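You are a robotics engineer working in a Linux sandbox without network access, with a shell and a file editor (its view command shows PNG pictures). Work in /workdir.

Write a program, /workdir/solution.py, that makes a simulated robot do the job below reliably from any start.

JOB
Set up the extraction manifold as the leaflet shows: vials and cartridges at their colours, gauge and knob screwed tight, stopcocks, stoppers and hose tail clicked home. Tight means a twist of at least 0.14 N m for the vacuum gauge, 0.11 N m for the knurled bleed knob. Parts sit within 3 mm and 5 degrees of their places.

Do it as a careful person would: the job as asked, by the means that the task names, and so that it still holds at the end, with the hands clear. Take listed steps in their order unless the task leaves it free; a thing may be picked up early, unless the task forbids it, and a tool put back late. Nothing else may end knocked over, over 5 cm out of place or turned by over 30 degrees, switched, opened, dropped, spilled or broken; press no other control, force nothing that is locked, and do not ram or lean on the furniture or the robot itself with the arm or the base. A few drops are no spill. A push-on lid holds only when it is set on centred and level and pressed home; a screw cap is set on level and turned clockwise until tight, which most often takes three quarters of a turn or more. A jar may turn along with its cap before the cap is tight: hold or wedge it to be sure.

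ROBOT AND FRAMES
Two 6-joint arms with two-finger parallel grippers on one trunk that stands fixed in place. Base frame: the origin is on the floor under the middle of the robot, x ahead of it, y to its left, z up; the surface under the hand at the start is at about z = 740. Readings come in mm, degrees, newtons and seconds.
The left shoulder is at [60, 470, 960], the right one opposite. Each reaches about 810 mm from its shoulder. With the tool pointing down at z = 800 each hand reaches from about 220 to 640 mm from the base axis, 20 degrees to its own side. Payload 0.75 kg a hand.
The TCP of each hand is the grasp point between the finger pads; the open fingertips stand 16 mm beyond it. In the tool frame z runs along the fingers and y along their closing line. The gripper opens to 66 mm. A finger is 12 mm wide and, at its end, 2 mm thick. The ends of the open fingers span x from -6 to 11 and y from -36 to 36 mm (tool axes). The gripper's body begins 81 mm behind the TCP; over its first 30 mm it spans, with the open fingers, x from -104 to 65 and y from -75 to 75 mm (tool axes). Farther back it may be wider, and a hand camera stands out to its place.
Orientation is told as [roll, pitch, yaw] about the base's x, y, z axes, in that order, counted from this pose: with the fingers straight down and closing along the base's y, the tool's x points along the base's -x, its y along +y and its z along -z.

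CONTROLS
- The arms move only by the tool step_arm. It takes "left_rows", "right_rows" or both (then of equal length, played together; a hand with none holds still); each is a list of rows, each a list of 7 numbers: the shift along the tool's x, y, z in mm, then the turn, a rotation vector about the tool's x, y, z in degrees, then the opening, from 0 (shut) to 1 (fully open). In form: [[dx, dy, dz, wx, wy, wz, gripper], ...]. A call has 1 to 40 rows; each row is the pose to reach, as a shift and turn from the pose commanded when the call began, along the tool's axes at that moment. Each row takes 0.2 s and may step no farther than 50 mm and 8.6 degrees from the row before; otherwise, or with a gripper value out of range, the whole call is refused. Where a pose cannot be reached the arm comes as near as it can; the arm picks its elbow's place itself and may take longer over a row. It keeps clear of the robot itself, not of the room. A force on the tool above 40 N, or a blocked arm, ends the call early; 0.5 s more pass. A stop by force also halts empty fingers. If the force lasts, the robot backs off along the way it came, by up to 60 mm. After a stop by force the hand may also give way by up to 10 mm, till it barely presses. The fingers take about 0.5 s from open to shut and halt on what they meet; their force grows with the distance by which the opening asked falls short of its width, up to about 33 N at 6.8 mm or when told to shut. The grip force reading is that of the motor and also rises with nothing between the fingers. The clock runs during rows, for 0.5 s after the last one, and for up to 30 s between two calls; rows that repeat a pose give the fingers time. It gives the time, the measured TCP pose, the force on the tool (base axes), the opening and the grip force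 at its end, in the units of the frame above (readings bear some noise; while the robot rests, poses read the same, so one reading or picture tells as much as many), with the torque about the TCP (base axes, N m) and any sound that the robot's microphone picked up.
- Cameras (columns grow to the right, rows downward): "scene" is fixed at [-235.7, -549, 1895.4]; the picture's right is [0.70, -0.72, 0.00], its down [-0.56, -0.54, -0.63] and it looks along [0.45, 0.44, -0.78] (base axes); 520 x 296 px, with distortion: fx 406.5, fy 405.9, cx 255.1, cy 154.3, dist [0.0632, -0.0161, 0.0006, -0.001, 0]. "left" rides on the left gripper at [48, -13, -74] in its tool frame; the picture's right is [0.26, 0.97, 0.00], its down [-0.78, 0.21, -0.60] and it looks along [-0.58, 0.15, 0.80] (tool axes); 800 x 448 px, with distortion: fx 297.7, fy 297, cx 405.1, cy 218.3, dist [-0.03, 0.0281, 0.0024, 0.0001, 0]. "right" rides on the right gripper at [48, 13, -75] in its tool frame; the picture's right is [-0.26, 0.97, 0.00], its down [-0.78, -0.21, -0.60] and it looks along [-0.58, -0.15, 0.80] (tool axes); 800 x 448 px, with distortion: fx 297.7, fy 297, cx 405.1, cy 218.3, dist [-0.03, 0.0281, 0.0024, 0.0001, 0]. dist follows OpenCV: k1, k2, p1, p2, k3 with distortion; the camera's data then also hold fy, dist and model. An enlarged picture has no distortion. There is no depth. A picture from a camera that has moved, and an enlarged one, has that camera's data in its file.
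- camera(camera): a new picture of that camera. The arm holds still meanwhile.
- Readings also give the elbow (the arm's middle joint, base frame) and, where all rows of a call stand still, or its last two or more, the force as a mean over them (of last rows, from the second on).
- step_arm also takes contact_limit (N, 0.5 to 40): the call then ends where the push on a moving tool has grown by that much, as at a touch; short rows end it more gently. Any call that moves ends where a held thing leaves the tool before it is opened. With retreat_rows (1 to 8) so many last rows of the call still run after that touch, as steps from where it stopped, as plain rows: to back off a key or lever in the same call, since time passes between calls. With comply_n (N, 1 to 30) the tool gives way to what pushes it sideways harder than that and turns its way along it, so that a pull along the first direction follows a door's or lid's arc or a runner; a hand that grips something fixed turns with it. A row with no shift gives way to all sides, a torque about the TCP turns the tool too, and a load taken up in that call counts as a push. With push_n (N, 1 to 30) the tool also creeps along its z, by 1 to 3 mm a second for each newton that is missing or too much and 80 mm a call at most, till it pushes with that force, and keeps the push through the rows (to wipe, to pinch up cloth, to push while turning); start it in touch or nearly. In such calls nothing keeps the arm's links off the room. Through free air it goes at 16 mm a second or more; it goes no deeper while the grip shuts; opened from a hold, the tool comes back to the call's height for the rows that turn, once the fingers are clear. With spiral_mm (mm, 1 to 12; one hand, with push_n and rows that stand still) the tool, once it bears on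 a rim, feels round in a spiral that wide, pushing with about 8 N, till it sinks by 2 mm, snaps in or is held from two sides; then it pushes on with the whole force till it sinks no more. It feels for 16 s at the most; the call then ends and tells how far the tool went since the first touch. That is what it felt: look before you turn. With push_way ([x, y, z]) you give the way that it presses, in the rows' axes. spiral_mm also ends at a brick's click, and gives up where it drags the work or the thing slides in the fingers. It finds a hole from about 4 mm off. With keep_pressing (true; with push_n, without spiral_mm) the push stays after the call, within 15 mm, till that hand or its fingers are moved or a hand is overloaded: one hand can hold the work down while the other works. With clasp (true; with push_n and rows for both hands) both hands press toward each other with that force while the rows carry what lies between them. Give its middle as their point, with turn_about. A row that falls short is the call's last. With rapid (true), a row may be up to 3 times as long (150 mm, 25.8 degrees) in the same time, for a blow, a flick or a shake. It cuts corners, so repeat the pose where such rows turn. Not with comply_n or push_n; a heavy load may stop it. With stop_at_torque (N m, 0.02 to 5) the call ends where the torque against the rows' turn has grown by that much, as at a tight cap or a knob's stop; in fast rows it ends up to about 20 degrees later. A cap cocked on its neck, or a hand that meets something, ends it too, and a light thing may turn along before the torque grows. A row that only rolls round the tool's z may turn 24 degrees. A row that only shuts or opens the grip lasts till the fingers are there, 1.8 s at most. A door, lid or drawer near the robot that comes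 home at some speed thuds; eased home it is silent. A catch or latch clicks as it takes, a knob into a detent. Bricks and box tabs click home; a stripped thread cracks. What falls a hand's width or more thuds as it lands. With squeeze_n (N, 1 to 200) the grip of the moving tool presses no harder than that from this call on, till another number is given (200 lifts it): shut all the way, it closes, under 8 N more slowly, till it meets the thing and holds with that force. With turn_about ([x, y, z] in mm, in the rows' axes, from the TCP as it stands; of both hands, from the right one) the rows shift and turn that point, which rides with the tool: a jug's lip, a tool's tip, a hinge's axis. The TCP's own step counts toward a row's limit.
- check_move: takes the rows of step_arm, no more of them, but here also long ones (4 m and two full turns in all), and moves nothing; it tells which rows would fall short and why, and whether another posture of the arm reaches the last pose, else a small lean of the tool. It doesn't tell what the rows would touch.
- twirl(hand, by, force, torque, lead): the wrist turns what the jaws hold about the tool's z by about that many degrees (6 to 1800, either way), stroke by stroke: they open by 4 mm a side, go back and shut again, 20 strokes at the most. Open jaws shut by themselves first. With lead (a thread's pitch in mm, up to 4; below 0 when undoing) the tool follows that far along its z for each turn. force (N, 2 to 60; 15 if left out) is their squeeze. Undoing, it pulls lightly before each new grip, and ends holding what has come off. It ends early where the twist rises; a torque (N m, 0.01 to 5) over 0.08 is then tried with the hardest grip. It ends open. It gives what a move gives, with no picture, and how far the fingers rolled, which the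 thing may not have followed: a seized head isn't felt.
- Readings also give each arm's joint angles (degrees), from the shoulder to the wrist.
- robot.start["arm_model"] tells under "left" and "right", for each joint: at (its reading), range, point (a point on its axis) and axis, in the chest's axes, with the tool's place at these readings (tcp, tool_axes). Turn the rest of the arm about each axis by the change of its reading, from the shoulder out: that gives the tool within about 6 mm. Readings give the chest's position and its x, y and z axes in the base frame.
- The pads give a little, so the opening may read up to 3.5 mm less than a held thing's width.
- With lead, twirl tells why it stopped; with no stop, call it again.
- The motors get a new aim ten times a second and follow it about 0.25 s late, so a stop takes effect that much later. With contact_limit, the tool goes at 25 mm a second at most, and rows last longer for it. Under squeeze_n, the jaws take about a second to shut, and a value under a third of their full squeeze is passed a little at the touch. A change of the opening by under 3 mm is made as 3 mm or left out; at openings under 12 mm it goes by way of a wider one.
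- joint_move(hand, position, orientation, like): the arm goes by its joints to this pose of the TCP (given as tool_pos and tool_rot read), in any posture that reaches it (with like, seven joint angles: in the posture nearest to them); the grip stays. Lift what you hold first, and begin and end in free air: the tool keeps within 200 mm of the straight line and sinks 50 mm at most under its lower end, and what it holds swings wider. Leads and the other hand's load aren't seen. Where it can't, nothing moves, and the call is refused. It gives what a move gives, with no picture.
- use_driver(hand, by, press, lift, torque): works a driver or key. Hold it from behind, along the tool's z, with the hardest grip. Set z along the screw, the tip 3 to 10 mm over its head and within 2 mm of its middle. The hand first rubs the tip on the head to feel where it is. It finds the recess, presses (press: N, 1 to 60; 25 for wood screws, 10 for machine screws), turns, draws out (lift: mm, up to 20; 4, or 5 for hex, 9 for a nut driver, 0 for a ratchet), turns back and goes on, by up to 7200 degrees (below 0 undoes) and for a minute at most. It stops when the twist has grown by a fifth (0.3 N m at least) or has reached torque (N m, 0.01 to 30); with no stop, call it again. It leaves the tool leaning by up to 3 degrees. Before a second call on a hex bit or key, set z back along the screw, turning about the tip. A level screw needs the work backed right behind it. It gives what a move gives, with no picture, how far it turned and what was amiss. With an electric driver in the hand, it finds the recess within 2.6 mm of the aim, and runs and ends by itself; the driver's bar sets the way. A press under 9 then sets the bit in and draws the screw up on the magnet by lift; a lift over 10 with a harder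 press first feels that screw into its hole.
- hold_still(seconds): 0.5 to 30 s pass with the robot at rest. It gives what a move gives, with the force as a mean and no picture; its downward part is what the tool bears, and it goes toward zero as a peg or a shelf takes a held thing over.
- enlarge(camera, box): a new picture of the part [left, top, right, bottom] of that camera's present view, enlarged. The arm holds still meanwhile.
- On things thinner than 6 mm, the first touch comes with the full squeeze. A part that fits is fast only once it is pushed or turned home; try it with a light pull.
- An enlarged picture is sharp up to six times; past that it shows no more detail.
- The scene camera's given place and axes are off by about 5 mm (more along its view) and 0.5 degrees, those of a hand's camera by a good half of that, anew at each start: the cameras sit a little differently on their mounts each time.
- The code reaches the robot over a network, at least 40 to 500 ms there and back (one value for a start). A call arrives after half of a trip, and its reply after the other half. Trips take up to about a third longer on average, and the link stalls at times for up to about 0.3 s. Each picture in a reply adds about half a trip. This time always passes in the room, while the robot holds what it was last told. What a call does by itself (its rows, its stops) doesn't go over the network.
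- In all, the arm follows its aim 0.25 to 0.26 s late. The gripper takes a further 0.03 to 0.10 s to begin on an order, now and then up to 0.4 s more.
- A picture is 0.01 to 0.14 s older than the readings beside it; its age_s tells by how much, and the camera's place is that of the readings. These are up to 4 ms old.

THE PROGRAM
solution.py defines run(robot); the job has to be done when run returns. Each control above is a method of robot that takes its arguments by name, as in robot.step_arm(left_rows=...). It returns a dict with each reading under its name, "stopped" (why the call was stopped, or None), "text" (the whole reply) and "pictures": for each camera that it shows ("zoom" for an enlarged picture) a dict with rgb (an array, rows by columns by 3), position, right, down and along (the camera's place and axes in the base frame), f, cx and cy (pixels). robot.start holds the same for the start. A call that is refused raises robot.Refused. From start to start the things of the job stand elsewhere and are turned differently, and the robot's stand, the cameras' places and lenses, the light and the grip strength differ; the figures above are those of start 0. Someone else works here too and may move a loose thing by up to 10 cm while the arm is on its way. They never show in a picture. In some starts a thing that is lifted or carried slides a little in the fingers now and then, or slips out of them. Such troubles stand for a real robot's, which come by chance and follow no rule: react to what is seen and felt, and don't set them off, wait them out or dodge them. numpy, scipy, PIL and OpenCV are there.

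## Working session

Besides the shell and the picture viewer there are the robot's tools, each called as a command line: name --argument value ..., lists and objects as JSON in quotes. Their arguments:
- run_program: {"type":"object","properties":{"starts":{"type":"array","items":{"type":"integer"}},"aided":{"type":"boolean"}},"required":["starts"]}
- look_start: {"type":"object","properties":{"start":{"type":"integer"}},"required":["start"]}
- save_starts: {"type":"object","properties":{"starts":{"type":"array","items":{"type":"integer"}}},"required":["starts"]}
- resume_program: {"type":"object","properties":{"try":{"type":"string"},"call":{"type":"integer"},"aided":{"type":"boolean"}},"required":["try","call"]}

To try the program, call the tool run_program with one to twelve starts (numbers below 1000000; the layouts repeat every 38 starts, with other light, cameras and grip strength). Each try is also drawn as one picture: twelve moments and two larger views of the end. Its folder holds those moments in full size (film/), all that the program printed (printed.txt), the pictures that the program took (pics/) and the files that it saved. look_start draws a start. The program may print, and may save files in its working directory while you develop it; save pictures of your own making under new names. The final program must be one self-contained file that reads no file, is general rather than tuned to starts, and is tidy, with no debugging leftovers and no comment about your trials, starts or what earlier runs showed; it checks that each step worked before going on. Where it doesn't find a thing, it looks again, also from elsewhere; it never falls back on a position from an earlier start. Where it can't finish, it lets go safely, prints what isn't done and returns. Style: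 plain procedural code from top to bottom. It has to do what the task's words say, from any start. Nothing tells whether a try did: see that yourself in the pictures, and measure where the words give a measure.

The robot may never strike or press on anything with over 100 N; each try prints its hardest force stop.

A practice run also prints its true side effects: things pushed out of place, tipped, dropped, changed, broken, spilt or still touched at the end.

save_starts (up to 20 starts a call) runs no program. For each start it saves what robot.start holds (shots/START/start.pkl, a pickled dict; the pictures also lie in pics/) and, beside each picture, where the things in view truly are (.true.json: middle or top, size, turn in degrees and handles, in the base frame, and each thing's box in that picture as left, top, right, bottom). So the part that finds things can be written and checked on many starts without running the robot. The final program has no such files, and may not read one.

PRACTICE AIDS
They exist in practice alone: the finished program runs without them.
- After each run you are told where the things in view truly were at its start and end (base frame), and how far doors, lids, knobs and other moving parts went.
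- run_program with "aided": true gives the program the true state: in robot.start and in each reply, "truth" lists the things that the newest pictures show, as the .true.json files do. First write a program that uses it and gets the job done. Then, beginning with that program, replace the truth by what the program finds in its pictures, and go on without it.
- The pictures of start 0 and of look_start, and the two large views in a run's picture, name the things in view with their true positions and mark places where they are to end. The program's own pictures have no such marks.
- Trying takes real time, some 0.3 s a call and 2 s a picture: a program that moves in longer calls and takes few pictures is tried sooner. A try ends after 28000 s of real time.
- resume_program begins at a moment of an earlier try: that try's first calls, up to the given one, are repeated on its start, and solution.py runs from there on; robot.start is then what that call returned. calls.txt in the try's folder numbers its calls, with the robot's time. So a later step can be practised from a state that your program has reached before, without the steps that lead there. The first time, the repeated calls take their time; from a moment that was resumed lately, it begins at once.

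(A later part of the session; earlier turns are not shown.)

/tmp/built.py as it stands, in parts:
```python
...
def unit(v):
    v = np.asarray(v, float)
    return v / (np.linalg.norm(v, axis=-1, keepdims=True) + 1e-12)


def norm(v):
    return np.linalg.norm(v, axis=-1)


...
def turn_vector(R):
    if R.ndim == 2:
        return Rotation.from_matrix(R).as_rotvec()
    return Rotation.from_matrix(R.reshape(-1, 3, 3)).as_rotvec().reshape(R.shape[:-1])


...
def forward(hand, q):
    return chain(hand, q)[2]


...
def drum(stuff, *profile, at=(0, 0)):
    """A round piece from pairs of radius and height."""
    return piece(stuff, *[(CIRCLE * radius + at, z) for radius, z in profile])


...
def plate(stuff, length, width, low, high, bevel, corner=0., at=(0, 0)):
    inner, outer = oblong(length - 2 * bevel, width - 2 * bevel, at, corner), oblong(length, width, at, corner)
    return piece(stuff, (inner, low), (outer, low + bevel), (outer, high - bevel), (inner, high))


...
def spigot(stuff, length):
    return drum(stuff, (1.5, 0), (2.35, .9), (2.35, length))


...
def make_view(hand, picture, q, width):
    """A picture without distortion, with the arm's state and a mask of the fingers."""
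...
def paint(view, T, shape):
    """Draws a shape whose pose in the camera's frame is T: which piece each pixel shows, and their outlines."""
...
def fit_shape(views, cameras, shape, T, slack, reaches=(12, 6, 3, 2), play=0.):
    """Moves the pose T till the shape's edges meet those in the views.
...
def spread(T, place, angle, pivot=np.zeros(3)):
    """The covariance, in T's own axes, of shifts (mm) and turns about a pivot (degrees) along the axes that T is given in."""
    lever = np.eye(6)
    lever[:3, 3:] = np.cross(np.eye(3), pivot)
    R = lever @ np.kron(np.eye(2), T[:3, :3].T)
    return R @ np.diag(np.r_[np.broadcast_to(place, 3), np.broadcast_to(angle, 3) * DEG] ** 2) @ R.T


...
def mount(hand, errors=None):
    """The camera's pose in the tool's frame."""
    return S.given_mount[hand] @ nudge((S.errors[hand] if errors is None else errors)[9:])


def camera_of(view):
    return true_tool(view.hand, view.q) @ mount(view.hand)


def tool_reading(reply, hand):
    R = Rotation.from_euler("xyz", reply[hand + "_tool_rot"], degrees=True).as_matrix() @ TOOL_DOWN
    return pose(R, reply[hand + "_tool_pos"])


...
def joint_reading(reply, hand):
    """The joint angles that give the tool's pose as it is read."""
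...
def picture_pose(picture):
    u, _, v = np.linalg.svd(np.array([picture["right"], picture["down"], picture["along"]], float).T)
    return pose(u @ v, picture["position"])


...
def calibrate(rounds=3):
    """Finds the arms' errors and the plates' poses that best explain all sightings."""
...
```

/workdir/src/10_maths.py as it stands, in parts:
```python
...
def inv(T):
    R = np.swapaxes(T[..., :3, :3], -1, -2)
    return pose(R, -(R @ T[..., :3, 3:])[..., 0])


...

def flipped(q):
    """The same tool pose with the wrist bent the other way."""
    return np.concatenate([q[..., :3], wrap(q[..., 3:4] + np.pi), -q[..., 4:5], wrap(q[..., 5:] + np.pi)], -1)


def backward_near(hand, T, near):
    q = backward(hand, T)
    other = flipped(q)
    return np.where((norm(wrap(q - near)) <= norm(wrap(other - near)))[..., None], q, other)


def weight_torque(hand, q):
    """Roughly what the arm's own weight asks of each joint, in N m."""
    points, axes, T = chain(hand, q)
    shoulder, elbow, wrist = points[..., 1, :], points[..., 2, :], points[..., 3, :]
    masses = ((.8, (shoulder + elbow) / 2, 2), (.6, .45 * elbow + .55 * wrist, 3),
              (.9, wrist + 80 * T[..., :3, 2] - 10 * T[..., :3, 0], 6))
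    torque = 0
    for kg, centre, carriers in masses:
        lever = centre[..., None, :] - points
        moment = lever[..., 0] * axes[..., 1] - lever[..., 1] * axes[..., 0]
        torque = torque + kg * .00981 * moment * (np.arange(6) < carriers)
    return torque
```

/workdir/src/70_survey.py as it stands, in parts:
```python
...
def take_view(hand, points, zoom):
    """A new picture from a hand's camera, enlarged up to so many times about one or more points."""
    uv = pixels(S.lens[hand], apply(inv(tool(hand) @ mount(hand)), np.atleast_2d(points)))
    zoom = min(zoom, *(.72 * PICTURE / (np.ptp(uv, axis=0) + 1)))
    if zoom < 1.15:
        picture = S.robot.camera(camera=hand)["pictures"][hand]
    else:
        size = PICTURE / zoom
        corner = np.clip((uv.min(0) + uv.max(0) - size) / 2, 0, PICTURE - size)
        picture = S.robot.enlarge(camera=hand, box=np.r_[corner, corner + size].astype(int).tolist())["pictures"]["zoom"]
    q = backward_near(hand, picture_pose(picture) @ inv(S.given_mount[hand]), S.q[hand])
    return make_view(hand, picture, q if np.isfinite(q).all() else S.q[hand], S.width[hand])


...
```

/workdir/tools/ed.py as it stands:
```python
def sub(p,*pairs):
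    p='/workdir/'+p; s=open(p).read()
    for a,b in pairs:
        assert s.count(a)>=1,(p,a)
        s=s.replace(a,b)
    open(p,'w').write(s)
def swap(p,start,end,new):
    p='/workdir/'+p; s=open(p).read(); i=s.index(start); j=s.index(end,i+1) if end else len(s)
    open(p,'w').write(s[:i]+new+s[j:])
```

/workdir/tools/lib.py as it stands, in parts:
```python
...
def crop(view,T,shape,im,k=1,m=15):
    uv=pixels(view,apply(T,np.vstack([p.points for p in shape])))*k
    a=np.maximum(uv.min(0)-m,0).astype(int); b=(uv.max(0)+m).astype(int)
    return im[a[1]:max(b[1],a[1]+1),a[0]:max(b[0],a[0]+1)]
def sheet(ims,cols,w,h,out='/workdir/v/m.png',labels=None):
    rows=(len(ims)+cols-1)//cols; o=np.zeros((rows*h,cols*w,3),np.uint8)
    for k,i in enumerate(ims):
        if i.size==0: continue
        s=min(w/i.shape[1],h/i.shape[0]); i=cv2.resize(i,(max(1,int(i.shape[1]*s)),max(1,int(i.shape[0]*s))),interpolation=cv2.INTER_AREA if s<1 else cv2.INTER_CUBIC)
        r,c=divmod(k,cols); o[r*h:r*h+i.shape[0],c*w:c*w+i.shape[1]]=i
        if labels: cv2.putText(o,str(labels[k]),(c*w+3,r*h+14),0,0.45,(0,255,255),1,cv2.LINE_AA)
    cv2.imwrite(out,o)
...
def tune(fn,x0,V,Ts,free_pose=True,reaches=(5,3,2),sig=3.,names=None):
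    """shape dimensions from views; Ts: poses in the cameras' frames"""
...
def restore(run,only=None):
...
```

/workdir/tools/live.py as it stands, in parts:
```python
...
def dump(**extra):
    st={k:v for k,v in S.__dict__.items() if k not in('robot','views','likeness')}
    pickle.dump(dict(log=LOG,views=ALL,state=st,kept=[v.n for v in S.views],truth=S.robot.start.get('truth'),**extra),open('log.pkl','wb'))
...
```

```bash
cd /workdir; cat > /tmp/b.py <<'EOF'
import sys; sys.path.insert(0,'/workdir/tools')
from lib import *
for run in sys.argv[1:]:
    D,V=restore(run,[]); L=D['log']
    for h in HANDS:
        A=[];b=[];br=[]
        for v in V:
            if v.hand!=h: continue
            r=[l[2] for l in L[:v.call] if h+'_tool_pos' in l[2]][-1]
            T=tool_reading(r,h); P=forward(h,v.q)@S.given_mount[h]; Q=T@S.given_mount[h]
            A.append(np.c_[T[:3,:3],np.eye(3)]); b.append(P[:3,3]-Q[:3,3]); br.append(turn_vector(P[:3,:3]@Q[:3,:3].T)/DEG)
        if len(A)<20: continue
        A=np.vstack(A)
        for y in (b,br):
            y=np.concatenate(y); x=np.linalg.lstsq(A,y,rcond=None)[0]; res=norm((y-A@x).reshape(-1,3))
            print(run,h,x,'before',np.percentile(norm(y.reshape(-1,3)),[50,90,100]),'after',np.percentile(res,[50,90,100]))
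EOF
python /tmp/b.py 023_start0 023_start3 023_start8 022_start5
```

```text
023_start0 left [-0.46  0.26  0.68 -0.35 -0.4   0.63] before [1.   1.49 1.6 ] after [0.25 0.47 1.18]
023_start0 left [-0.06 -0.06  0.02 -0.02  0.09  0.03] before [0.14 0.23 0.37] after [0.05 0.1  0.26]
023_start0 right [-0.37  2.1  -0.09 -0.32 -1.74  0.08] before [2.77 3.65 3.85] after [0.29 0.46 0.56]
023_start0 right [ 0.03 -0.14  0.06 -0.04  0.08  0.02] before [0.18 0.26 0.33] after [0.05 0.15 0.19]
023_start3 left [-0.44 -0.2   0.66 -0.49  0.14  0.55] before [0.68 1.2  1.35] after [0.25 0.4  0.65]
023_start3 left [-0.01 -0.1  -0.02  0.01  0.09 -0.05] before [0.12 0.21 0.28] after [0.05 0.08 0.2 ]
023_start3 right [-1.53  0.75  0.02 -1.58 -0.46  0.01] before [2.16 3.09 3.73] after [0.26 0.45 1.19]
023_start3 right [ 0.04 -0.05 -0.07  0.02  0.1  -0.04] before [0.12 0.19 0.3 ] after [0.06 0.09 0.19]
023_start8 left [-0.15 -0.18  0.64 -0.47  0.12  0.63] before [0.57 0.88 1.36] after [0.23 0.39 0.52]
023_start8 left [ 0.15 -0.08 -0.07  0.12  0.04 -0.03] before [0.16 0.29 0.33] after [0.05 0.08 0.15]
023_start8 right [-1.68  0.37 -0.03 -1.6  -0.6   0.08] before [2.53 3.1  3.42] after [0.26 0.43 1.02]
023_start8 right [ 0.15  0.01  0.02  0.13  0.03 -0.04] before [0.21 0.28 0.35] after [0.05 0.08 0.12]
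022_start5 left [-0.31 -0.3   0.87 -0.47  0.22  0.51] before [0.59 1.07 1.56] after [0.28 0.47 1.23]
022_start5 left [ 0.07 -0.01 -0.06  0.08 -0.02 -0.03] before [0.1  0.17 0.28] after [0.06 0.08 0.26]
022_start5 right [-1.52  0.45 -0.28 -1.6  -0.16 -0.06] before [2.17 3.08 3.35] after [0.27 0.45 1.93]
022_start5 right [ 0.11  0.07  0.02  0.09 -0.01 -0.02] before [0.17 0.25 0.36] after [0.06 0.12 0.32]
```

```bash
cd /workdir; sed -n '60,246p' src/70_survey.py; ls runs | tr '\n' ' '
```

```text
            view.sight = sight[k]
            return view


def table_gain(views):
    """The factors that turn the table's colour in these views into the usual one."""
    colours = []
    for view in views:
        spots = np.c_[lattice(300, 700, 30, 60, (430, 250 * SIDE[view.hand])), np.full(1800, TABLE)]
        uv = pixels(view, apply(inv(camera_of(view)), spots))
        colours.append(sample(view.rgb, uv)[look_up(view.hidden, uv, 1) == 0] + 1.)
    colours = np.vstack(colours)
    colours = colours[colours.sum(1) > np.percentile(colours.sum(1), 35)]
    blueness = colours[:, 2] / colours[:, 0]
    return TABLE_TINT / np.median(colours[blueness > np.percentile(blueness, 45)], 0)


def sight_fingers(hand):
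    """Tells from the open fingertips how the camera sits on the hand."""
    view = take_view(hand, apply(tool(hand), [2, 0, 12]), 2.6)
    view.hidden = view.blank
    blades = [finger(side, view.width)[0] for side in (-1, 1)]
    fit = fit_shape([view], [mount(hand)], blades, np.eye(4), spread(np.eye(4), 6, .3), (60, 30, 12, 6, 3, 2))
    if fit.share > .65:
        note_sighting(view, None, inv(mount(hand)) @ fit.T, fit.firmness)
        calibrate()
    return fit.share > .65


def settle(plate, T, height=TABLE, exact=True):
    """Notes that a plate has come to rest in a new place."""
    plate.T = level(*T[:2, 3], height, yaw_of(T))
    plate.stay = Record(T=plate.T, height=height, slack=spread(plate.T, [100, 100, .3 if exact else 2], [.1, .1, 50] if exact else [1, 1, 50]))


def seek_plate(kind, view, region, height=TABLE):
    """The best fit of a plate to one view, or None."""
    camera = camera_of(view)
    probes = [(stuff, weight, z + height, points) for stuff, weight, z, points in PATTERNS[kind]]
    fits = []
    for x, y, yaw, score in vote([view], probes, region, 4, np.arange(72) * 5 * DEG, 2, 40):
        for half_turn in (0, np.pi) if kind == "tray" else (0,):
            if score > .7:
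                T = level(x, y, height, yaw + half_turn)
                fits.append(fit_shape([view], [camera], SHAPES[kind], T, spread(T, [15, 15, 30], 4), (14, 9, 5, 3, 2)))
    others = [t for t in S.things if t.kind in PLATES and t.kind != kind and t.T[2, 3] > height - 30 and not t.home]
    fits = [f for f in fits if f.counts[0] > 50 and f.share > (.7 if kind in ("cover", "carrier") else .55)
            and abs(f.T[2, 3] - height) < 30 and all(norm(f.T[:2, 3] - t.T[:2, 3]) > 70 for t in others)]
    return max(fits, key=lambda f: f.share * f.counts[0] ** .3, default=None)


def record(view, plate, fit):
    note_sighting(view, plate, inv(camera_of(view)) @ fit.T, fit.firmness)
    calibrate()
    for thing in S.things:
        if thing.kind in PLATES:
            thing.T = thing.stay.T


def sight_plate(view, plate):
    """Finds a known plate in a view and calibrates with it; tells whether it was seen."""
    wide = not S.calibrated
    fit = fit_shape([view], [camera_of(view)], plate.shape, plate.T, spread(plate.T, 12, 3), (20, 12, 6, 3, 2) if wide else (8, 4, 2))
    if fit.share < .55 and fit.counts[0] > 50:
        fit = seek_plate(plate.kind, view, plate.T[:2, 3] + [[-120], [120]], plate.stay.height) or fit
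    seen = fit.share > .55 and fit.counts[0] > 50 and norm(gap(plate.T, fit.T)[3:]) < 9 * DEG
    if seen:
        record(view, plate, fit)
    note("sight", view.hand, plate.kind, fit.share, fit.counts[0], S.sightings[-1].misfit, gap(plate.T, fit.T) * [1, 1, 1, 57, 57, 57])
    return seen


def new_thing(kind):
    return Record(kind=kind, shape=SHAPES[kind], home=None, tried=[], sure=False, fast=False, handle_seen=False, turned=0.)


def known(kind):
    return [t for t in S.things if t.kind == kind]


def middle_of(thing):
    return apply(thing.T, thing.shape[0].middle + [0, 0, thing.shape[0].half[2]] if thing.kind in PLATES else [0, 0, HEIGHT[thing.kind] / 2])


def find_plates():
    """Overlooks the bench from high up till the four plates are found."""
    spots = {"left": [(420, 560), (430, 200), (600, 450), (300, 450), (480, 0), (450, 750)],
             "right": [(400, -200), (450, 50), (500, -350), (350, -80), (450, 200), (300, -300)]}
    for hand in HANDS:
        views = [view_point(hand, np.array([*spot, TABLE]), (430, 480), 1, steepest=25) for spot in spots[hand][:2]]
        learn_colours(hand, table_gain([v for v in views if v]))
        for spot in spots[hand]:
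            if sight_fingers(hand):
                break
            view_point(hand, np.array([*spot, TABLE]), (300, 400), 1, steepest=25)
        S.views += [v for v in views if v]
    for attempt in range(12):
        for kind in PLATES:
            if not known(kind):
                fits = [(seek_plate(kind, v, BENCH), v) for v in S.views[-4 if attempt == 0 else -2:]]
                fits = [(fit, v) for fit, v in fits if fit]
                if fits:
                    fit, view = max(fits, key=lambda f: f[0].share * f[0].counts[0] ** .3)
                    plate = new_thing(kind)
                    settle(plate, fit.T)
                    S.things.append(plate)
                    note("found", kind, attempt, view.hand, fit.share, fit.counts, fit.T[:3, 3], yaw_of(fit.T) / DEG)
                    record(view, plate, fit)
        if all(known(kind) for kind in PLATES):
            return
        for hand in HANDS:
            spot = spots[hand][(attempt + 2) % 6]
            S.views.append(view_point(hand, np.array([*spot, TABLE]), (330, 480), 1, steepest=30) or S.views[-1])
    raise Trouble("not found: " + ", ".join(kind for kind in PLATES if not known(kind)))


def calibrate_arm(hand, count):
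    """Looks at the plates from many postures, each as unlike the earlier ones as can be."""
    plates = [t for t in S.things if t.kind in PLATES]
    choices = [(plate, q) for plate in plates
               for q in viewpoints(hand, middle_of(plate), (190, 300), 50, 400, [plate])[0][:80]]
    if not choices:
        return
    angles = np.array([q for _, q in choices]) * [1.5, 1.5, 1.5, 1, 1, .6]
    picks = [int(effort(hand, np.array([q for _, q in choices])).argmin())]
    while len(picks) < count:
        taken = np.array([sum(choices[k][0] is plate for k in picks) for plate, _ in choices])
        picks.append(int((norm(angles[:, None] - angles[picks]).min(1) / (1 + .3 * taken)).argmax()))
    while picks:
        plate, q = choices[picks.pop(int(np.argmin([effort(hand, choices[k][1]) for k in picks])))]
        if got_to(hand, q):
            S.views.append(take_view(hand, middle_of(plate), 1.6))
            sight_plate(S.views[-1], plate)


def recalibrate():
    """Goes through all views again, now that it is known well where each plate should show in them."""
    fingers = [s for s in S.sightings if not s.plate]
    plates = [t for t in S.things if t.kind in PLATES]

    def fits(plate, T, reaches):
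        for view in S.views:
            camera = camera_of(view)
            X = apply(inv(camera), middle_of(plate))
            if 60 < X[2] < 450 and not look_up(view.hidden, pixels(view, X[None]), 1)[0]:
                yield view, fit_shape([view], [camera], plate.shape, T, spread(T, 8, 2), reaches)

    tray = known("tray")[0]
    settle(tray, max((tray.T, tray.T @ level(0, 0, 0, np.pi)), key=lambda T: sum(f.share for _, f in fits(tray, T, (8, 4, 2)))))
    for reaches in ((16, 9, 5, 3, 2), (6, 3, 2)):
        S.sightings = list(fingers)
        for plate in plates:
            for view, fit in fits(plate, plate.T, reaches):
                if fit.share > .63 and fit.counts[0] > 80:
                    note_sighting(view, plate, inv(camera_of(view)) @ fit.T, fit.firmness)
        calibrate(5)
        for plate in plates:
            plate.T = plate.stay.T
        note("misfit", len(S.sightings), np.percentile([s.misfit for s in S.sightings], [50, 80, 100]))


PARKING = {hand: np.array([270., 560 * SIDE[hand], 1080]) for hand in HANDS}


def park(hand):
    travel(hand, joints_for(hand, pose(about(2, SIDE[hand] * .5) @ TOOL_DOWN, PARKING[hand])), dwell=0)


def begin(robot):
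    start = robot.start
    S.__dict__.clear()
    S.robot, S.random = robot, np.random.default_rng(1)
    S.q, S.width, S.aim, S.gain, S.likeness = {}, {}, {}, {}, {}
    S.trim = {h: np.zeros((2, 6)) for h in HANDS}
    S.errors = {h: np.zeros(len(ARM_SLACK)) for h in HANDS}
    S.held, S.load = dict.fromkeys(HANDS), dict.fromkeys(HANDS, 0.)
    S.adrift, S.heard, S.cramped = dict.fromkeys(HANDS, True), "", False
    S.things, S.views, S.sightings, S.calibrated, S.grips = [], [], [], False, {}
    S.unknown = [Record(T=np.eye(4), shape=[block(700, 2000, 0, 875, (540, 0)), block(300, 1000, 0, 1025, (740, 150))])]
    take_readings(start)
    S.opening = dict.fromkeys(HANDS, FULL_OPENING)
    S.given_mount = {h: inv(tool_reading(start, h)) @ picture_pose(start["pictures"][h]) for h in HANDS}
    S.lens = {h: Record(f=start["pictures"][h]["f"], centre=np.array([start["pictures"][h][c] for c in ("cx", "cy")])) for h in HANDS}
    for hand in HANDS:
        resync(hand)
    for hand in HANDS:
        park(hand)
002_start1 004_start0 005_start0 006_start0 007_start0 007_start11 007_start3 007_start5 007_start7 007_start9 008_start0 008_start7 009_start0 010_start0 010_start3 011_start3 012_start0 012_start30 012_start7 013_start0 014_start0 014_start30 014_start7 015_start0 015_start30 015_start7 016_start0 016_start30 016_start7 017_start0 017_start30 017_start7 018_start0 018_start14 018_start21 018_start30 018_start7 018_start8 019_start0 019_start7 019_start8 020_start0 020_start7 020_start8 021_start0 021_start14 021_start21 021_start3 021_start7 021_start8 022_start0 022_start1 022_start12 022_start14 022_start21 022_start3 022_start5 022_start7 022_start8 023_start0 023_start14 023_start21 023_start3 023_start7 023_start8 024_start0 024_start3 W_start0 W_start1 W_start12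 W_start14 W_start21 W_start3 W_start30 W_start5 W_start7 W_start8 
```

```bash
cd /workdir; cat > /tmp/c.py <<'EOF'
import sys; sys.path.insert(0,'/workdir/tools')
from lib import *
ECHO[0]=False
for run in sys.argv[1:]:
    D,V=restore(run,[]); L=D['log']
    if len(L)<100: continue
    qs={tuple(v.q):v for v in V}
    if not all(tuple(s.q) in qs for s in S.sightings): print(run,'warm'); continue
    calibrate(4); a=[s.misfit for s in S.sightings]; e0={h:S.errors[h].copy() for h in HANDS}; P0={id(s.stay):s.stay.T for s in S.sightings if s.plate}
    for s in S.sightings:
        v=qs[tuple(s.q)]; s.q=joint_reading([l[2] for l in L[:v.call] if s.hand+'_tool_pos' in l[2]][-1],s.hand)
    calibrate(8); b=[s.misfit for s in S.sightings]
    print(run,np.percentile(a,[50,80,100]),np.percentile(b,[50,80,100]))
    for h in HANDS: print('  ',h,e0[h]*np.r_[[57.3]*9,1,1,1,[57.3]*3],'\n  ',h,S.errors[h]*np.r_[[57.3]*9,1,1,1,[57.3]*3])
    truth={o['name']:o for o in D['truth'] or []}
    print('  ',{s.plate.kind:(P0[id(s.stay)][:3,3].round(1).tolist(),s.stay.T[:3,3].round(1).tolist()) for s in S.sightings if s.plate})
EOF
python /tmp/c.py 022_start0 022_start1 022_start5 022_start3 022_start12 021_start8 021_start7 021_start3 021_start14
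```

```text
022_start0 warm
022_start1 [ 2.49  4.63 18.3 ] [ 2.67  4.81 17.86]
   left [ 0.9  -0.09  0.69 -2.91  1.56 -1.24 -0.01 -0.09  0.07 -0.47  2.84  0.28 -0.13 -0.39 -0.24] 
   left [ 1.03 -0.27  0.64 -2.92  1.55 -1.25  0.01 -0.07  0.06 -0.96  2.83  0.63 -0.12 -0.31 -0.14]
   right [-0.78 -0.32  0.35  2.17  1.5  -0.45  0.03 -0.04 -0.18  0.71 -0.86  1.67  0.27 -0.18 -0.03] 
   right [-0.7  -0.34  0.14  2.14  1.49 -0.52  0.03  0.01 -0.03  0.79 -0.2   3.26  0.3  -0.2   0.05]
   {'chamber': ([332.6, 218.7, 739.2], [333.2, 219.2, 739.3]), 'tray': ([401.1, -164.2, 740.5], [402.4, -163.6, 740.3]), 'cover': ([601.1, 612.2, 740.3], [600.5, 613.4, 740.2]), 'carrier': ([279.3, 510.0, 740.4], [279.3, 510.5, 740.4])}
022_start5 [ 2.22  3.41 13.05] [ 2.35  3.34 10.57]
   left [-0.11 -0.02  0.37 -0.09 -1.25  1.08 -0.03 -0.06  0.18  2.18 -0.3   2.9  -0.05  0.27  0.19] 
   left [-0.03 -0.15  0.44 -0.05 -1.25  1.05 -0.01 -0.05  0.16  2.05 -0.32  3.26 -0.03  0.19  0.12]
   right [-0.49 -0.35  0.27  1.33 -1.42  0.21  0.02  0.06 -0.18 -1.02  0.27 -6.23  0.12  0.1   0.08] 
   right [-0.4  -0.47  0.07  1.33 -1.47  0.31  0.03  0.12  0.08 -0.49  1.16 -5.04  0.14  0.08 -0.01]
   {'chamber': ([492.2, 145.6, 739.8], [492.8, 146.3, 739.8]), 'tray': ([416.6, -255.0, 740.1], [418.1, -254.4, 739.9]), 'cover': ([651.2, 489.4, 740.1], [651.0, 489.9, 740.1]), 'carrier': ([288.7, 433.7, 740.6], [288.9, 433.6, 740.6])}
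022_start3 warm
022_start12 [ 2.82  4.49 13.42] [ 2.43  4.04 13.79]
   left [-0.84 -0.02  0.23  2.1   0.1  -0.49  0.01 -0.01 -0.04  4.02 -0.56 -4.78 -0.09  0.11 -0.17] 
   left [-0.9  -0.04  0.19  2.11  0.12 -0.58  0.01 -0.   -0.13  4.15 -0.6  -4.87 -0.17  0.16 -0.11]
   right [ 0.11  0.22 -0.17 -0.44  2.03  0.86 -0.02 -0.04  0.09  2.83 -5.   -0.04  0.05 -0.06 -0.  ] 
   right [ 0.01  0.33  0.06 -0.41  2.1   0.75 -0.02 -0.12 -0.    3.27 -5.17 -1.44  0.18 -0.04  0.11]
   {'chamber': ([362.4, 183.3, 739.8], [361.9, 183.7, 739.8]), 'tray': ([384.9, -138.1, 740.3], [383.8, -137.6, 740.4]), 'cover': ([552.4, 534.6, 739.0], [552.5, 534.7, 739.0]), 'carrier': ([300.9, 443.9, 740.4], [300.9, 444.2, 740.3])}
021_start8 [ 2.87  4.43 17.83] [2.33 4.3  9.09]
   left [-0.61  0.29  0.04  1.94  2.41 -2.75 -0.06 -0.06  0.17  0.45 -1.22  2.88 -0.06  0.12 -0.13] 
   left [-0.54  0.08  0.    2.02  2.41 -2.82 -0.04 -0.01  0.14  0.46 -1.23  2.94 -0.12 -0.02 -0.27]
   right [ 0.98  0.97 -0.46 -3.    2.22 -2.21 -0.07 -0.06  0.05 -2.36 -0.16 -0.01  0.27 -0.2  -0.16] 
   right [ 1.06  0.83 -0.39 -2.95  2.22 -2.31 -0.06 -0.06  0.13 -1.53  0.91  1.11  0.22 -0.44 -0.13]
   {'chamber': ([376.5, 236.1, 740.0], [377.1, 236.5, 740.0]), 'tray': ([338.8, -168.9, 739.6], [339.6, -168.1, 739.8]), 'cover': ([547.6, 517.7, 740.6], [547.3, 517.9, 740.5]), 'carrier': ([274.8, 512.7, 740.2], [274.7, 512.4, 740.1])}
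021_start7 [ 1.55  2.41 14.72] [ 1.95  2.9  15.51]
   left [ 0.79 -0.2   0.57 -0.24  0.73  2.99 -0.01 -0.05 -0.04 -0.49  1.01  6.5   0.08 -0.02 -0.22] 
   left [ 0.63 -0.25  0.46 -0.21  0.72  2.9  -0.01  0.   -0.14 -0.26  0.95  6.16  0.11 -0.09 -0.17]
   right [ 1.32  0.2  -0.57 -1.77 -1.62 -1.61 -0.01  0.08  0.08 -0.41  0.62 -0.31  0.11 -0.11 -0.03] 
   right [ 1.37  0.07 -0.33 -1.77 -1.62 -1.46  0.01  0.02  0.17 -0.43  0.47 -0.66  0.22 -0.18 -0.12]
   {'chamber': ([459.7, 141.2, 739.6], [457.7, 140.2, 739.6]), 'tray': ([419.7, -151.5, 740.0], [417.7, -151.7, 740.1]), 'cover': ([593.5, 546.4, 739.8], [592.7, 545.2, 739.7]), 'carrier': ([272.3, 499.3, 739.9], [271.6, 498.8, 739.9])}
021_start3 [ 3.69  7.4  23.57] [ 3.57  6.58 19.44]
   left [-2.01 -0.13  0.49  4.86  0.39  0.5   0.05 -0.16  0.11  0.36  1.28 -7.72 -0.05 -0.09 -0.04] 
   left [-1.91 -0.18  0.56  4.86  0.37  0.51  0.05 -0.16  0.12  0.3   1.1  -7.65 -0.21 -0.13 -0.08]
   right [ 1.55 -0.34  1.17 -4.05 -0.39  0.74  0.01 -0.1  -0.01 -2.7   0.34 -3.32  0.14 -0.06 -0.03] 
   right [ 1.61 -0.32  1.15 -4.03 -0.4   0.84  0.01 -0.09  0.1  -1.75  1.47 -2.01  0.1  -0.   -0.14]
   {'chamber': ([485.2, 121.5, 740.0], [486.6, 122.4, 739.9]), 'tray': ([408.5, -255.7, 739.9], [410.2, -254.7, 739.7]), 'cover': ([640.9, 475.7, 739.2], [640.9, 476.6, 739.3]), 'carrier': ([261.0, 418.2, 740.4], [261.6, 418.4, 740.2])}
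021_start14 [ 2.99  5.37 16.13] [ 2.91  5.57 16.19]
   left [ 1.3   0.21  1.34 -3.97 -0.43  1.09 -0.   -0.38 -0.07  2.22 -0.82 -0.01  0.14 -0.1   0.  ] 
   left [ 1.47  0.14  1.33 -4.   -0.4   1.06  0.   -0.38 -0.    2.26 -0.75  0.2   0.15 -0.07  0.02]
   right [-1.03 -2.04  0.88  2.46 -0.71 -0.2   0.12  0.11 -0.04  2.51  0.39  7.42 -0.2  -0.22  0.12] 
   right [-1.02 -1.89  1.55  2.42 -0.72 -0.32  0.11 -0.15 -0.15  2.35  0.55  7.43 -0.07 -0.08  0.21]
   {'chamber': ([365.2, 339.9, 739.4], [365.7, 341.0, 739.3]), 'tray': ([334.4, -74.0, 740.5], [335.9, -72.5, 740.5]), 'cover': ([470.2, 607.8, 739.0], [469.8, 609.0, 738.9]), 'carrier': ([250.1, 615.1, 740.4], [250.0, 615.9, 740.3])}
```

```bash
cd /workdir; python - <<'EOF'
import sys; sys.path.insert(0,'tools')
from ed import *
sub('src/70_survey.py',('''    q = backward_near(hand, picture_pose(picture) @ inv(S.given_mount[hand]), S.q[hand])
    return make_view(hand, picture, q if np.isfinite(q).all() else S.q[hand], S.width[hand])
''','''    return make_view(hand, picture, S.q[hand], S.width[hand])
'''))
s=open('src/10_maths.py').read(); i=s.index('def flipped'); j=s.index('def weight_torque'); moved=s[i:j]
open('src/10_maths.py','w').write(s[:i]+s[j:]); open('tools/lib.py','a').write('\n'+moved)
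EOF
cat > tools/held.py <<'EOF'
"""dev: held.py RUN n n ... : the held part's believed outline over the view (grip as after the fit)"""
import sys; sys.path.insert(0,'/workdir/tools')
from lib import *
ims=[]; labels=[]
for a in sys.argv[1:]:
    if 'start' in a: run=a; D,V=restore(a,[]); continue
    n=int(a); v=V[n]; kind,grip=V[n+1].held or v.held; im=cv2.imread(f'/workdir/runs/{run}/views/{n}.png')[...,::-1].copy()
    K=2; im=cv2.resize(im,None,fx=K,fy=K,interpolation=cv2.INTER_CUBIC); v.rgb=np.zeros((448,800,3),np.uint8)
    T=inv(mount(v.hand))@grip
    for _,_,uv in paint(v,T,SHAPES[kind])[1]: cv2.polylines(im,[np.rint(((uv.clip(-1e4,1e4)+.5)*K-.5)*16).astype(np.int32)],True,(0,255,0),1,cv2.LINE_AA,4)
    ims.append(crop(v,T,SHAPES[kind],im,K,40)); labels.append(f'{run[:3]}/{run[9:]} #{n}')
c=min(4,len(ims)); sheet(ims,c,1600//c,800 if len(ims)<=4 else 500,labels=labels)
EOF
python tools/held.py 023_start14 41 51 56 61
```

```text
(no output)
```

View /workdir/v/m.png

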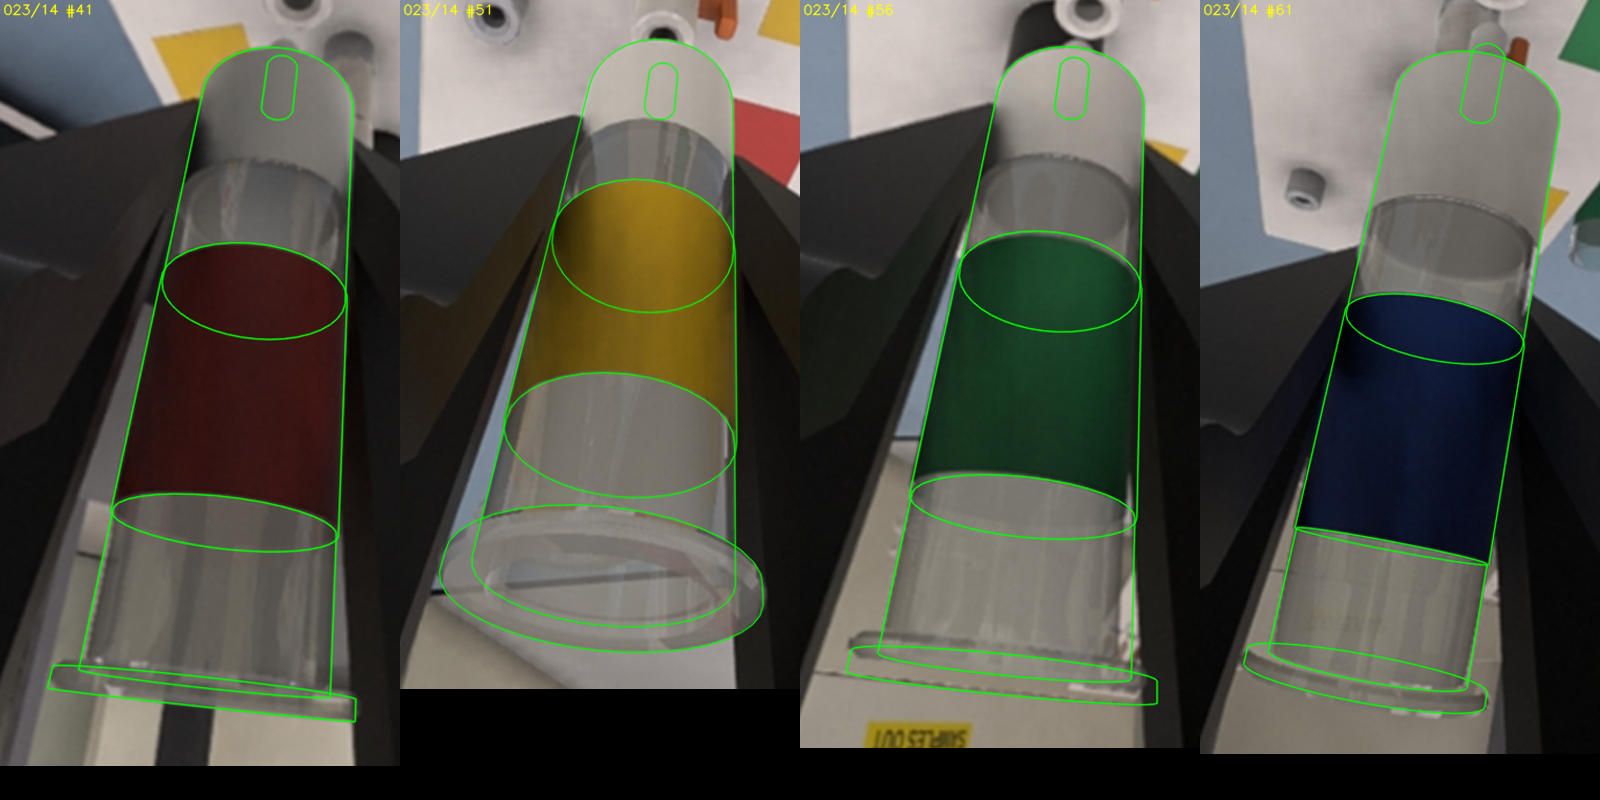

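```bash
cd /workdir; cat > tools/t_cart.py <<'EOF'
import sys; sys.path.insert(0,'/workdir/tools')
from lib import *
ECHO[0]=False
data=[]
for run in ('023_start14','023_start8','023_start0'):
    D,V=restore(run,[]); use=[]
    for v,w in zip(V[:-1],V[1:]):
        if v.held and w.held and 'cart' in v.held[0] and w.t-v.t<2: use.append((v.n,v.held[0],inv(mount(v.hand))@w.held[1],'hand'))
        elif not v.held and 'cart' in v.tag and v.f>500:
            c=[(k,T) for k,T in w.T.values() if k==v.tag]
            if c and not w.held: use.append((v.n,v.tag,inv(camera_of(v))@c[0][1],'free'))
    D,V=restore(run,[u[0] for u in use])
    for n,k,T,how in use:
        v=V[n]; f=fit_shape([v],[np.eye(4)],SHAPES[k],T,spread(T,3,2),(6,3,2))
        if f.share>.55 and f.counts[0]>100:
            h=run+v.hand; S.likeness[h]=S.likeness[v.hand]; data.append((v,k,f.T,how,S.likeness[v.hand],S.gain[v.hand],h))
S.likeness={d[6]:d[4] for d in data}; S.gain={d[6]:d[5] for d in data}
for d in data: d[0].hand=d[6]
pickle.dump(data,open('/tmp/cart.pkl','wb')); print(len(data),sum(d[3]=='hand' for d in data))
EOF
python tools/t_cart.py; cat > /tmp/d.py <<'EOF'
import sys; sys.path.insert(0,'/workdir/tools')
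from lib import *
data=pickle.load(open('/tmp/cart.pkl','rb')); S.likeness={d[6]:d[4] for d in data}; S.gain={d[6]:d[5] for d in data}
def fn(colour):
    return lambda x:[drum(colour,(x[0],x[1]),(x[0],x[2])),drum('milky',(x[3]-x[4],10),(x[3],10+x[4]),(x[3],x[1])),spigot('milky',10),drum('clear',(x[5],x[2]),(x[5],x[6])),drum('clear',(13.5,x[6]),(13.5,85))]
for how in ('hand','free',''):
  for c in COLOUR_PLACES:
    ds=[d for d in data if d[1].startswith(c) and how in d[3]]
    if len(ds)>2: print(how,c,len(ds),end=' '); tune(fn(c),[11.45,42.8,69.8,11.25,.5,11.25,83.4],[d[0] for d in ds],[d[2] for d in ds],reaches=(5,4,3,3),sig=1.)
EOF
python /tmp/d.py
```

```text
64 32
hand red 3 tuned [11.58 42.56 69.41 11.43  0.39 11.18 82.98] +- [0.04 0.12 0.05 0.05 0.23 0.03 0.05] res 0.16 357
hand yellow 4 tuned [11.23 43.45 69.73 11.09  1.84 10.99 83.58] +- [0.03 0.13 0.06 0.04 0.22 0.04 0.07] res 0.24 510
hand green 3 tuned [11.21 42.94 69.52 11.35  0.8  11.   83.01] +- [0.03 0.1  0.05 0.03 0.17 0.03 0.06] res 0.31 354
hand blue 22 tuned [11.61 42.35 69.39 11.28  0.02 11.15 83.93] +- [0.01 0.02 0.02 0.01 0.02 0.02 0.08] res 0.25 2958
free red 5 tuned [11.31 43.67 70.08 11.13  1.46 11.05 84.06] +- [0.02 0.07 0.06 0.02 0.17 0.02 0.09] res 0.2 952
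free yellow 9 tuned [11.28 43.67 69.96 11.13  1.96 11.06 83.89] +- [0.01 0.04 0.03 0.01 0.09 0.01 0.04] res 0.19 1825
free green 4 tuned [11.31 43.65 70.23 11.14  1.31 11.16 84.19] +- [0.01 0.07 0.06 0.02 0.14 0.02 0.08] res 0.19 741
free blue 14 tuned [11.36 43.35 69.74 11.23  1.37 11.01 83.71] +- [0.01 0.05 0.05 0.01 0.09 0.02 0.06] res 0.09 2402
 red 8 tuned [11.34 43.5  69.69 11.13  1.97 11.05 83.39] +- [0.01 0.06 0.03 0.02 0.11 0.02 0.04] res 0.21 1316
 yellow 13 tuned [11.27 43.7  69.89 11.11  2.18 11.04 83.73] +- [0.01 0.04 0.02 0.01 0.08 0.01 0.04] res 0.19 2332
 green 7 tuned [11.33 43.32 69.71 11.2   1.29 11.08 83.55] +- [0.01 0.06 0.03 0.02 0.1  0.01 0.05] res 0.28 1101
 blue 36 tuned [11.54 42.61 69.57 11.29 -0.07 11.2  83.47] +- [0.01 0.02 0.01 0.01 0.01 0.01 0.03] res 0.23 5334
```

```bash
cd /workdir; cat > /tmp/d.py <<'EOF'
import sys; sys.path.insert(0,'/workdir/tools')
from lib import *
data=pickle.load(open('/tmp/cart.pkl','rb')); S.likeness={d[6]:d[4] for d in data}; S.gain={d[6]:d[5] for d in data}
def fn(colour):
    return lambda x:[drum(colour,(x[0],x[1]),(x[0],x[2])),drum('milky',(x[3]-x[4],10),(x[3],10+x[4]),(x[3],x[1])),spigot('milky',10),drum('clear',(x[5],x[2]),(x[5],x[6])),drum('clear',(13.5,x[6]),(13.5,85))]
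x0=[11.25,43.7,70,11.05,1.8,11.0,83.8]
for how in ('hand','free'):
  for c in COLOUR_PLACES:
    ds=[d for d in data if d[1].startswith(c) and how in d[3]]
    if len(ds)>2: print(how,c,len(ds),end=' '); tune(fn(c),x0,[d[0] for d in ds],[d[2] for d in ds],reaches=(6,4,3,3,2),sig=.7)
for d in data:
    v,k,T=d[:3]; sh=fn(k.split()[0])(x0); f=fit_shape([v],[np.eye(4)],sh,T,spread(T,3,2),(8,6,3,2,2)); g=fit_shape([v],[np.eye(4)],SHAPES[k],T,spread(T,3,2),(3,2))
    s=unit(T[:3,3]); up=unit(T[:3,2]-s*(s@T[:3,2])); e=f.T[:3,3]-g.T[:3,3]
    if d[3]=='hand': print(f'{d[6][9:]}#{v.n} {g.share:.2f}>{f.share:.2f} along {e@s:.1f} perp {e@up:.1f}',end='; ')
EOF
python /tmp/d.py
```

```text
hand red 3 tuned [11.38 43.61 69.75 11.06  2.68 10.98 83.4 ] +- [0.04 0.08 0.04 0.03 0.11 0.03 0.05] res 0.15 359
hand yellow 4 tuned [11.16 43.77 69.81 10.97  2.51 10.96 83.5 ] +- [0.03 0.1  0.05 0.04 0.14 0.03 0.06] res 0.2 493
hand green 3 tuned [11.09 43.64 69.78 11.19  1.99 10.87 83.43] +- [0.03 0.1  0.05 0.03 0.15 0.03 0.06] res 0.3 350
hand blue 22 tuned [11.61 42.36 69.41 11.25 -0.07 11.21 84.29] +- [0.01 0.03 0.02 0.01 0.05 0.02 0.08] res 0.21 2952
free red 5 tuned [11.29 43.79 70.08 11.11  1.79 11.03 84.04] +- [0.02 0.07 0.06 0.02 0.17 0.02 0.09] res 0.18 953
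free yellow 9 tuned [11.26 43.84 70.01 11.1   2.34 11.05 83.95] +- [0.01 0.04 0.03 0.01 0.09 0.01 0.05] res 0.16 1814
free green 4 tuned [11.28 43.8  70.22 11.11  1.76 11.14 84.14] +- [0.02 0.07 0.06 0.02 0.16 0.02 0.09] res 0.19 742
free blue 14 tuned [11.33 43.47 69.77 11.21  1.58 10.95 83.77] +- [0.01 0.05 0.05 0.01 0.09 0.02 0.06] res 0.09 2401
14left#41 0.74>0.73 along -1.1 perp -1.3; 14left#51 0.86>0.86 along -1.0 perp -1.1; 14left#56 0.71>0.74 along -1.0 perp -1.2; 14left#61 0.77>0.74 along -1.2 perp -1.5; 8right#50 0.91>0.89 along -1.2 perp -1.5; 8right#51 0.94>0.80 along -1.0 perp -1.4; 8right#53 0.81>0.85 along -1.9 perp -2.0; 8right#60 0.91>0.85 along -1.0 perp -1.3; 8right#61 0.88>0.77 along -1.0 perp -1.4; 8right#63 0.70>0.83 along -2.0 perp -2.1; 8right#70 0.89>0.86 along -1.0 perp -1.3; 8right#71 0.89>0.84 along -1.4 perp -1.8; 8right#73 0.86>0.86 along -1.6 perp -1.7; 8right#80 0.90>0.85 along -0.9 perp -1.2; 8right#81 0.89>0.84 along -1.3 perp -1.7; 8right#83 0.80>0.86 along -2.3 perp -2.3; 8right#90 0.91>0.87 along -1.3 perp -1.6; 8right#91 0.92>0.76 along -1.1 perp -1.5; 8right#93 0.75>0.84 along -1.9 perp -2.0; 8right#100 0.88>0.85 along -1.2 perp -1.5; 8right#101 0.90>0.82 along -1.1 perp -1.5; 8right#103 0.75>0.80 along -1.7 perp -1.9; 8right#110 0.90>0.85 along -1.1 perp -1.6; 8right#111 0.92>0.76 along -1.3 perp -1.8; 8right#113 0.78>0.86 along -2.2 perp -2.3; 8left#117 0.73>0.83 along -1.4 perp -1.8; 8left#126 0.68>0.70 along -0.1 perp -1.0; 8right#133 0.79>0.77 along -0.1 perp -0.4; 8left#138 0.75>0.79 along -1.1 perp -1.6; 8left#147 0.71>0.68 along -0.6 perp -1.1; 8right#152 0.74>0.65 along -1.2 perp -1.8; 8left#157 0.73>0.74 along -1.4 perp -2.2; 
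```

```bash
cd /workdir; cat > /tmp/e.py <<'EOF'
import sys; sys.path.insert(0,'/workdir/tools')
from lib import *
data=pickle.load(open('/tmp/cart.pkl','rb')); S.likeness={d[6]:d[4] for d in data}; S.gain={d[6]:d[5] for d in data}
def fn(colour):
    return lambda x:[drum(colour,(x[0],x[1]),(x[0],x[2])),drum('milky',(x[3]-x[4],10),(x[3],10+x[4]),(x[3],x[1])),spigot('milky',10),drum('clear',(x[5],x[2]),(x[5],x[6])),drum('clear',(13.5,x[6]),(13.5,85))]
x0=[11.25,43.7,70,11.05,1.8,11.0,83.8]; ims=[]; lab=[]
def side(d): return abs(unit(d[2][:3,3])@d[2][:3,2])
pick=sorted([d for d in data if d[3]=='free'],key=side)[:3]+[d for d in data if d[0].n in(50,53,73) and '8r' in d[6]]
for d in pick:
    v,k,T=d[:3]; sh=fn(k.split()[0])(x0); T=fit_shape([v],[np.eye(4)],sh,T,spread(T,3,2),(8,6,3,2,2)).T
    K=4; im=cv2.resize(v.rgb[...,::-1],None,fx=K,fy=K,interpolation=cv2.INTER_CUBIC); im=cv2.convertScaleAbs(im,alpha=1.4)
    for _,_,uv in paint(v,T,sh)[1]: 
        for p in uv: cv2.circle(im,tuple(np.rint(((p+.5)*K-.5)*16).astype(int).tolist()),16,(0,255,0),-1,cv2.LINE_AA,4)
    ims.append(crop(v,T,[drum(None,(11,0),(11,22))],im,K,30)); lab.append(f'{d[6]} {v.n} {side(d):.2f}')
sheet(ims,3,530,430,labels=lab)
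EOF
python /tmp/e.py
```

```text
(no output)
```

View /workdir/v/m.png

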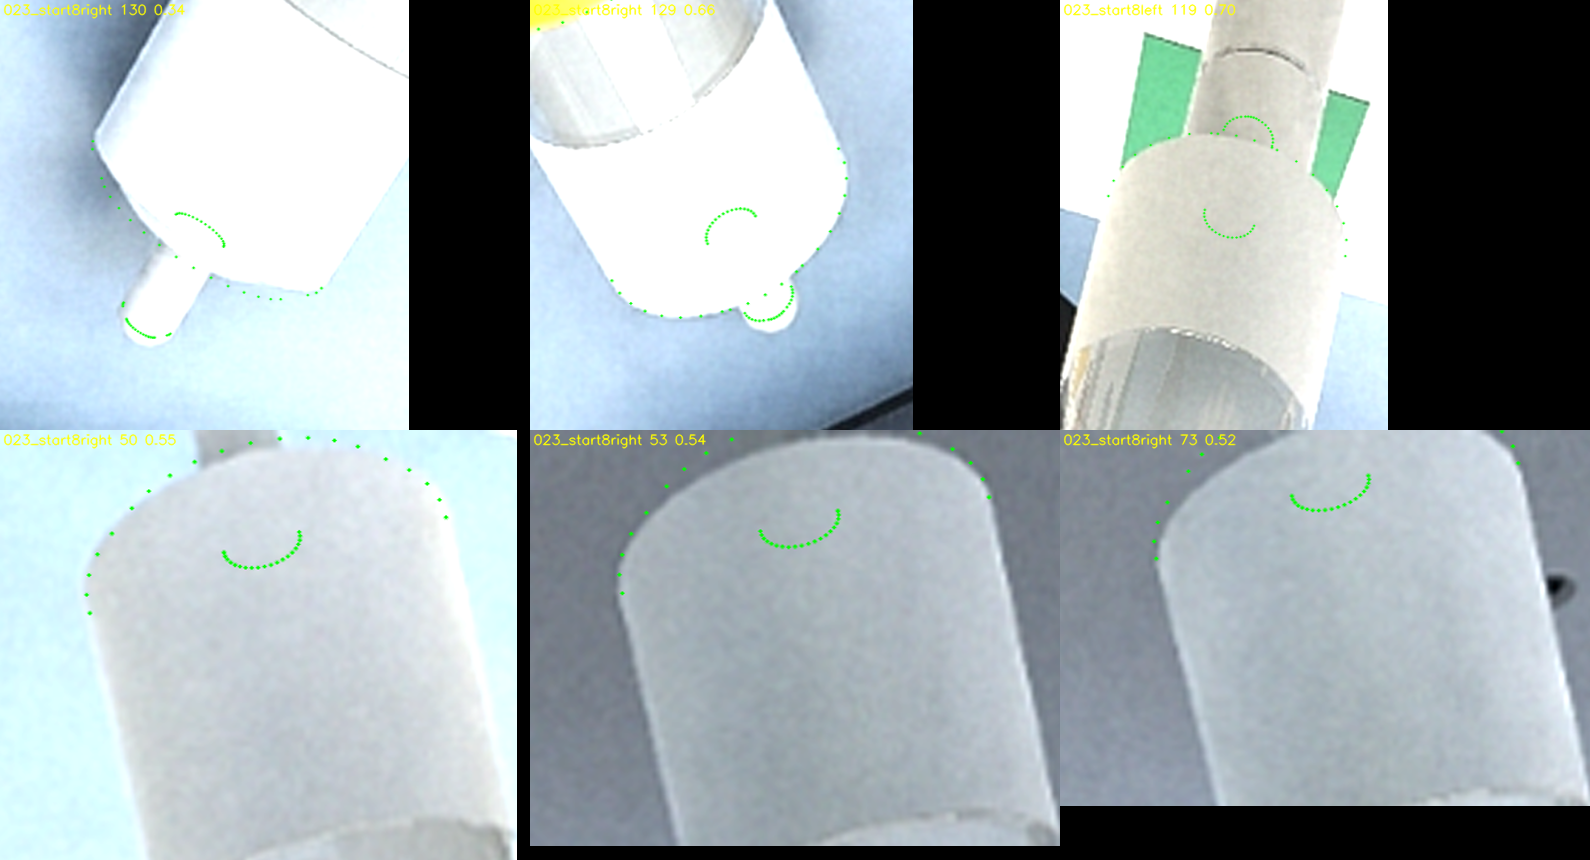

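```bash
cd /workdir; cat > /tmp/d.py <<'EOF'
import sys; sys.path.insert(0,'/workdir/tools')
from lib import *
data=pickle.load(open('/tmp/cart.pkl','rb')); S.likeness={d[6]:d[4] for d in data}; S.gain={d[6]:d[5] for d in data}
def fn(colour):
    return lambda x:[drum(colour,(x[0],x[1]),(x[0],x[2])),drum('milky',(3,x[7]),(x[3],x[4]),(x[3],x[1])),spigot('milky',x[7]),drum('clear',(x[5],x[2]),(x[5],x[6])),drum('clear',(13.5,x[6]),(13.5,85))]
x0=[11.2,44,70,11.0,13,11.0,83.8,10]
for how in ('hand','free'):
  for c in COLOUR_PLACES:
    ds=[d for d in data if d[1].startswith(c) and how in d[3]]
    if len(ds)>2: print(how,c,len(ds),end=' '); tune(fn(c),x0,[d[0] for d in ds],[d[2] for d in ds],reaches=(8,6,4,3,3,2),sig=.7)
for d in data:
    v,k,T=d[:3]; sh=fn(k.split()[0])(x0); f=fit_shape([v],[np.eye(4)],sh,T,spread(T,3,2),(8,6,3,2,2)); g=fit_shape([v],[np.eye(4)],SHAPES[k],T,spread(T,3,2),(3,2))
    s=unit(T[:3,3]); up=unit(T[:3,2]-s*(s@T[:3,2])); e=f.T[:3,3]-g.T[:3,3]
    if d[3]=='hand' and not 60<v.n<115: print(f'{d[6][9:]}#{v.n} {g.share:.2f}>{f.share:.2f} along {e@s:.1f} perp {e@up:.1f}',end='; ')
EOF
python /tmp/d.py
```

```text
hand red 3 tuned [11.35 43.72 69.79 11.04 12.84 10.96 83.45 10.  ] +- [0.04 0.08 0.04 0.03 0.1  0.03 0.04 0.35] res 0.15 361
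hand yellow 4 tuned [11.12 44.13 69.91 10.88 13.1  10.89 83.58 10.  ] +- [0.03 0.12 0.05 0.04 0.18 0.03 0.06 0.35] res 0.2 499
hand green 3 tuned [11.03 44.04 69.88 11.07 12.73 10.83 83.52 10.  ] +- [0.03 0.1  0.05 0.03 0.11 0.03 0.06 0.35] res 0.31 354
hand blue 22 tuned [11.25 43.79 70.01 10.85 12.55 10.85 84.88 10.  ] +- [0.02 0.06 0.03 0.01 0.1  0.02 0.06 0.35] res 0.2 2955
free red 5 tuned [11.26 44.   70.07 11.05 12.35 11.01 84.   10.  ] +- [0.02 0.07 0.06 0.02 0.16 0.02 0.09 0.35] res 0.18 951
free yellow 9 tuned [11.24 44.04 70.23 11.07 12.54 11.08 84.04  8.75] +- [0.01 0.04 0.03 0.01 0.08 0.01 0.04 0.11] res 0.18 1823
free green 4 tuned [11.23 44.09 70.23 11.04 12.51 11.12 84.14 10.  ] +- [0.02 0.08 0.06 0.02 0.16 0.02 0.08 0.35] res 0.16 737
free blue 14 tuned [11.33 43.47 69.8  11.21 11.56 10.96 83.8  10.  ] +- [0.01 0.05 0.05 0.01 0.09 0.02 0.06 0.35] res 0.09 2397
14left#41 0.74>0.66 along -1.7 perp -2.5; 14left#51 0.86>0.86 along -1.5 perp -1.7; 14left#56 0.71>0.72 along -1.6 perp -2.0; 8right#50 0.91>0.73 along -2.8 perp -3.2; 8right#51 0.94>0.74 along -3.0 perp -3.2; 8right#53 0.81>0.84 along -2.8 perp -3.0; 8right#60 0.91>0.78 along -2.4 perp -2.7; 8left#117 0.73>0.72 along -2.2 perp -2.9; 8left#126 0.68>0.72 along -0.2 perp -1.6; 8right#133 0.79>0.77 along -0.1 perp -0.5; 8left#138 0.75>0.63 along -1.6 perp -2.8; 8left#147 0.71>0.66 along -0.8 perp -1.7; 8right#152 0.74>0.57 along -1.7 perp -2.9; 8left#157 0.73>0.72 along -1.8 perp -3.0; 
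```

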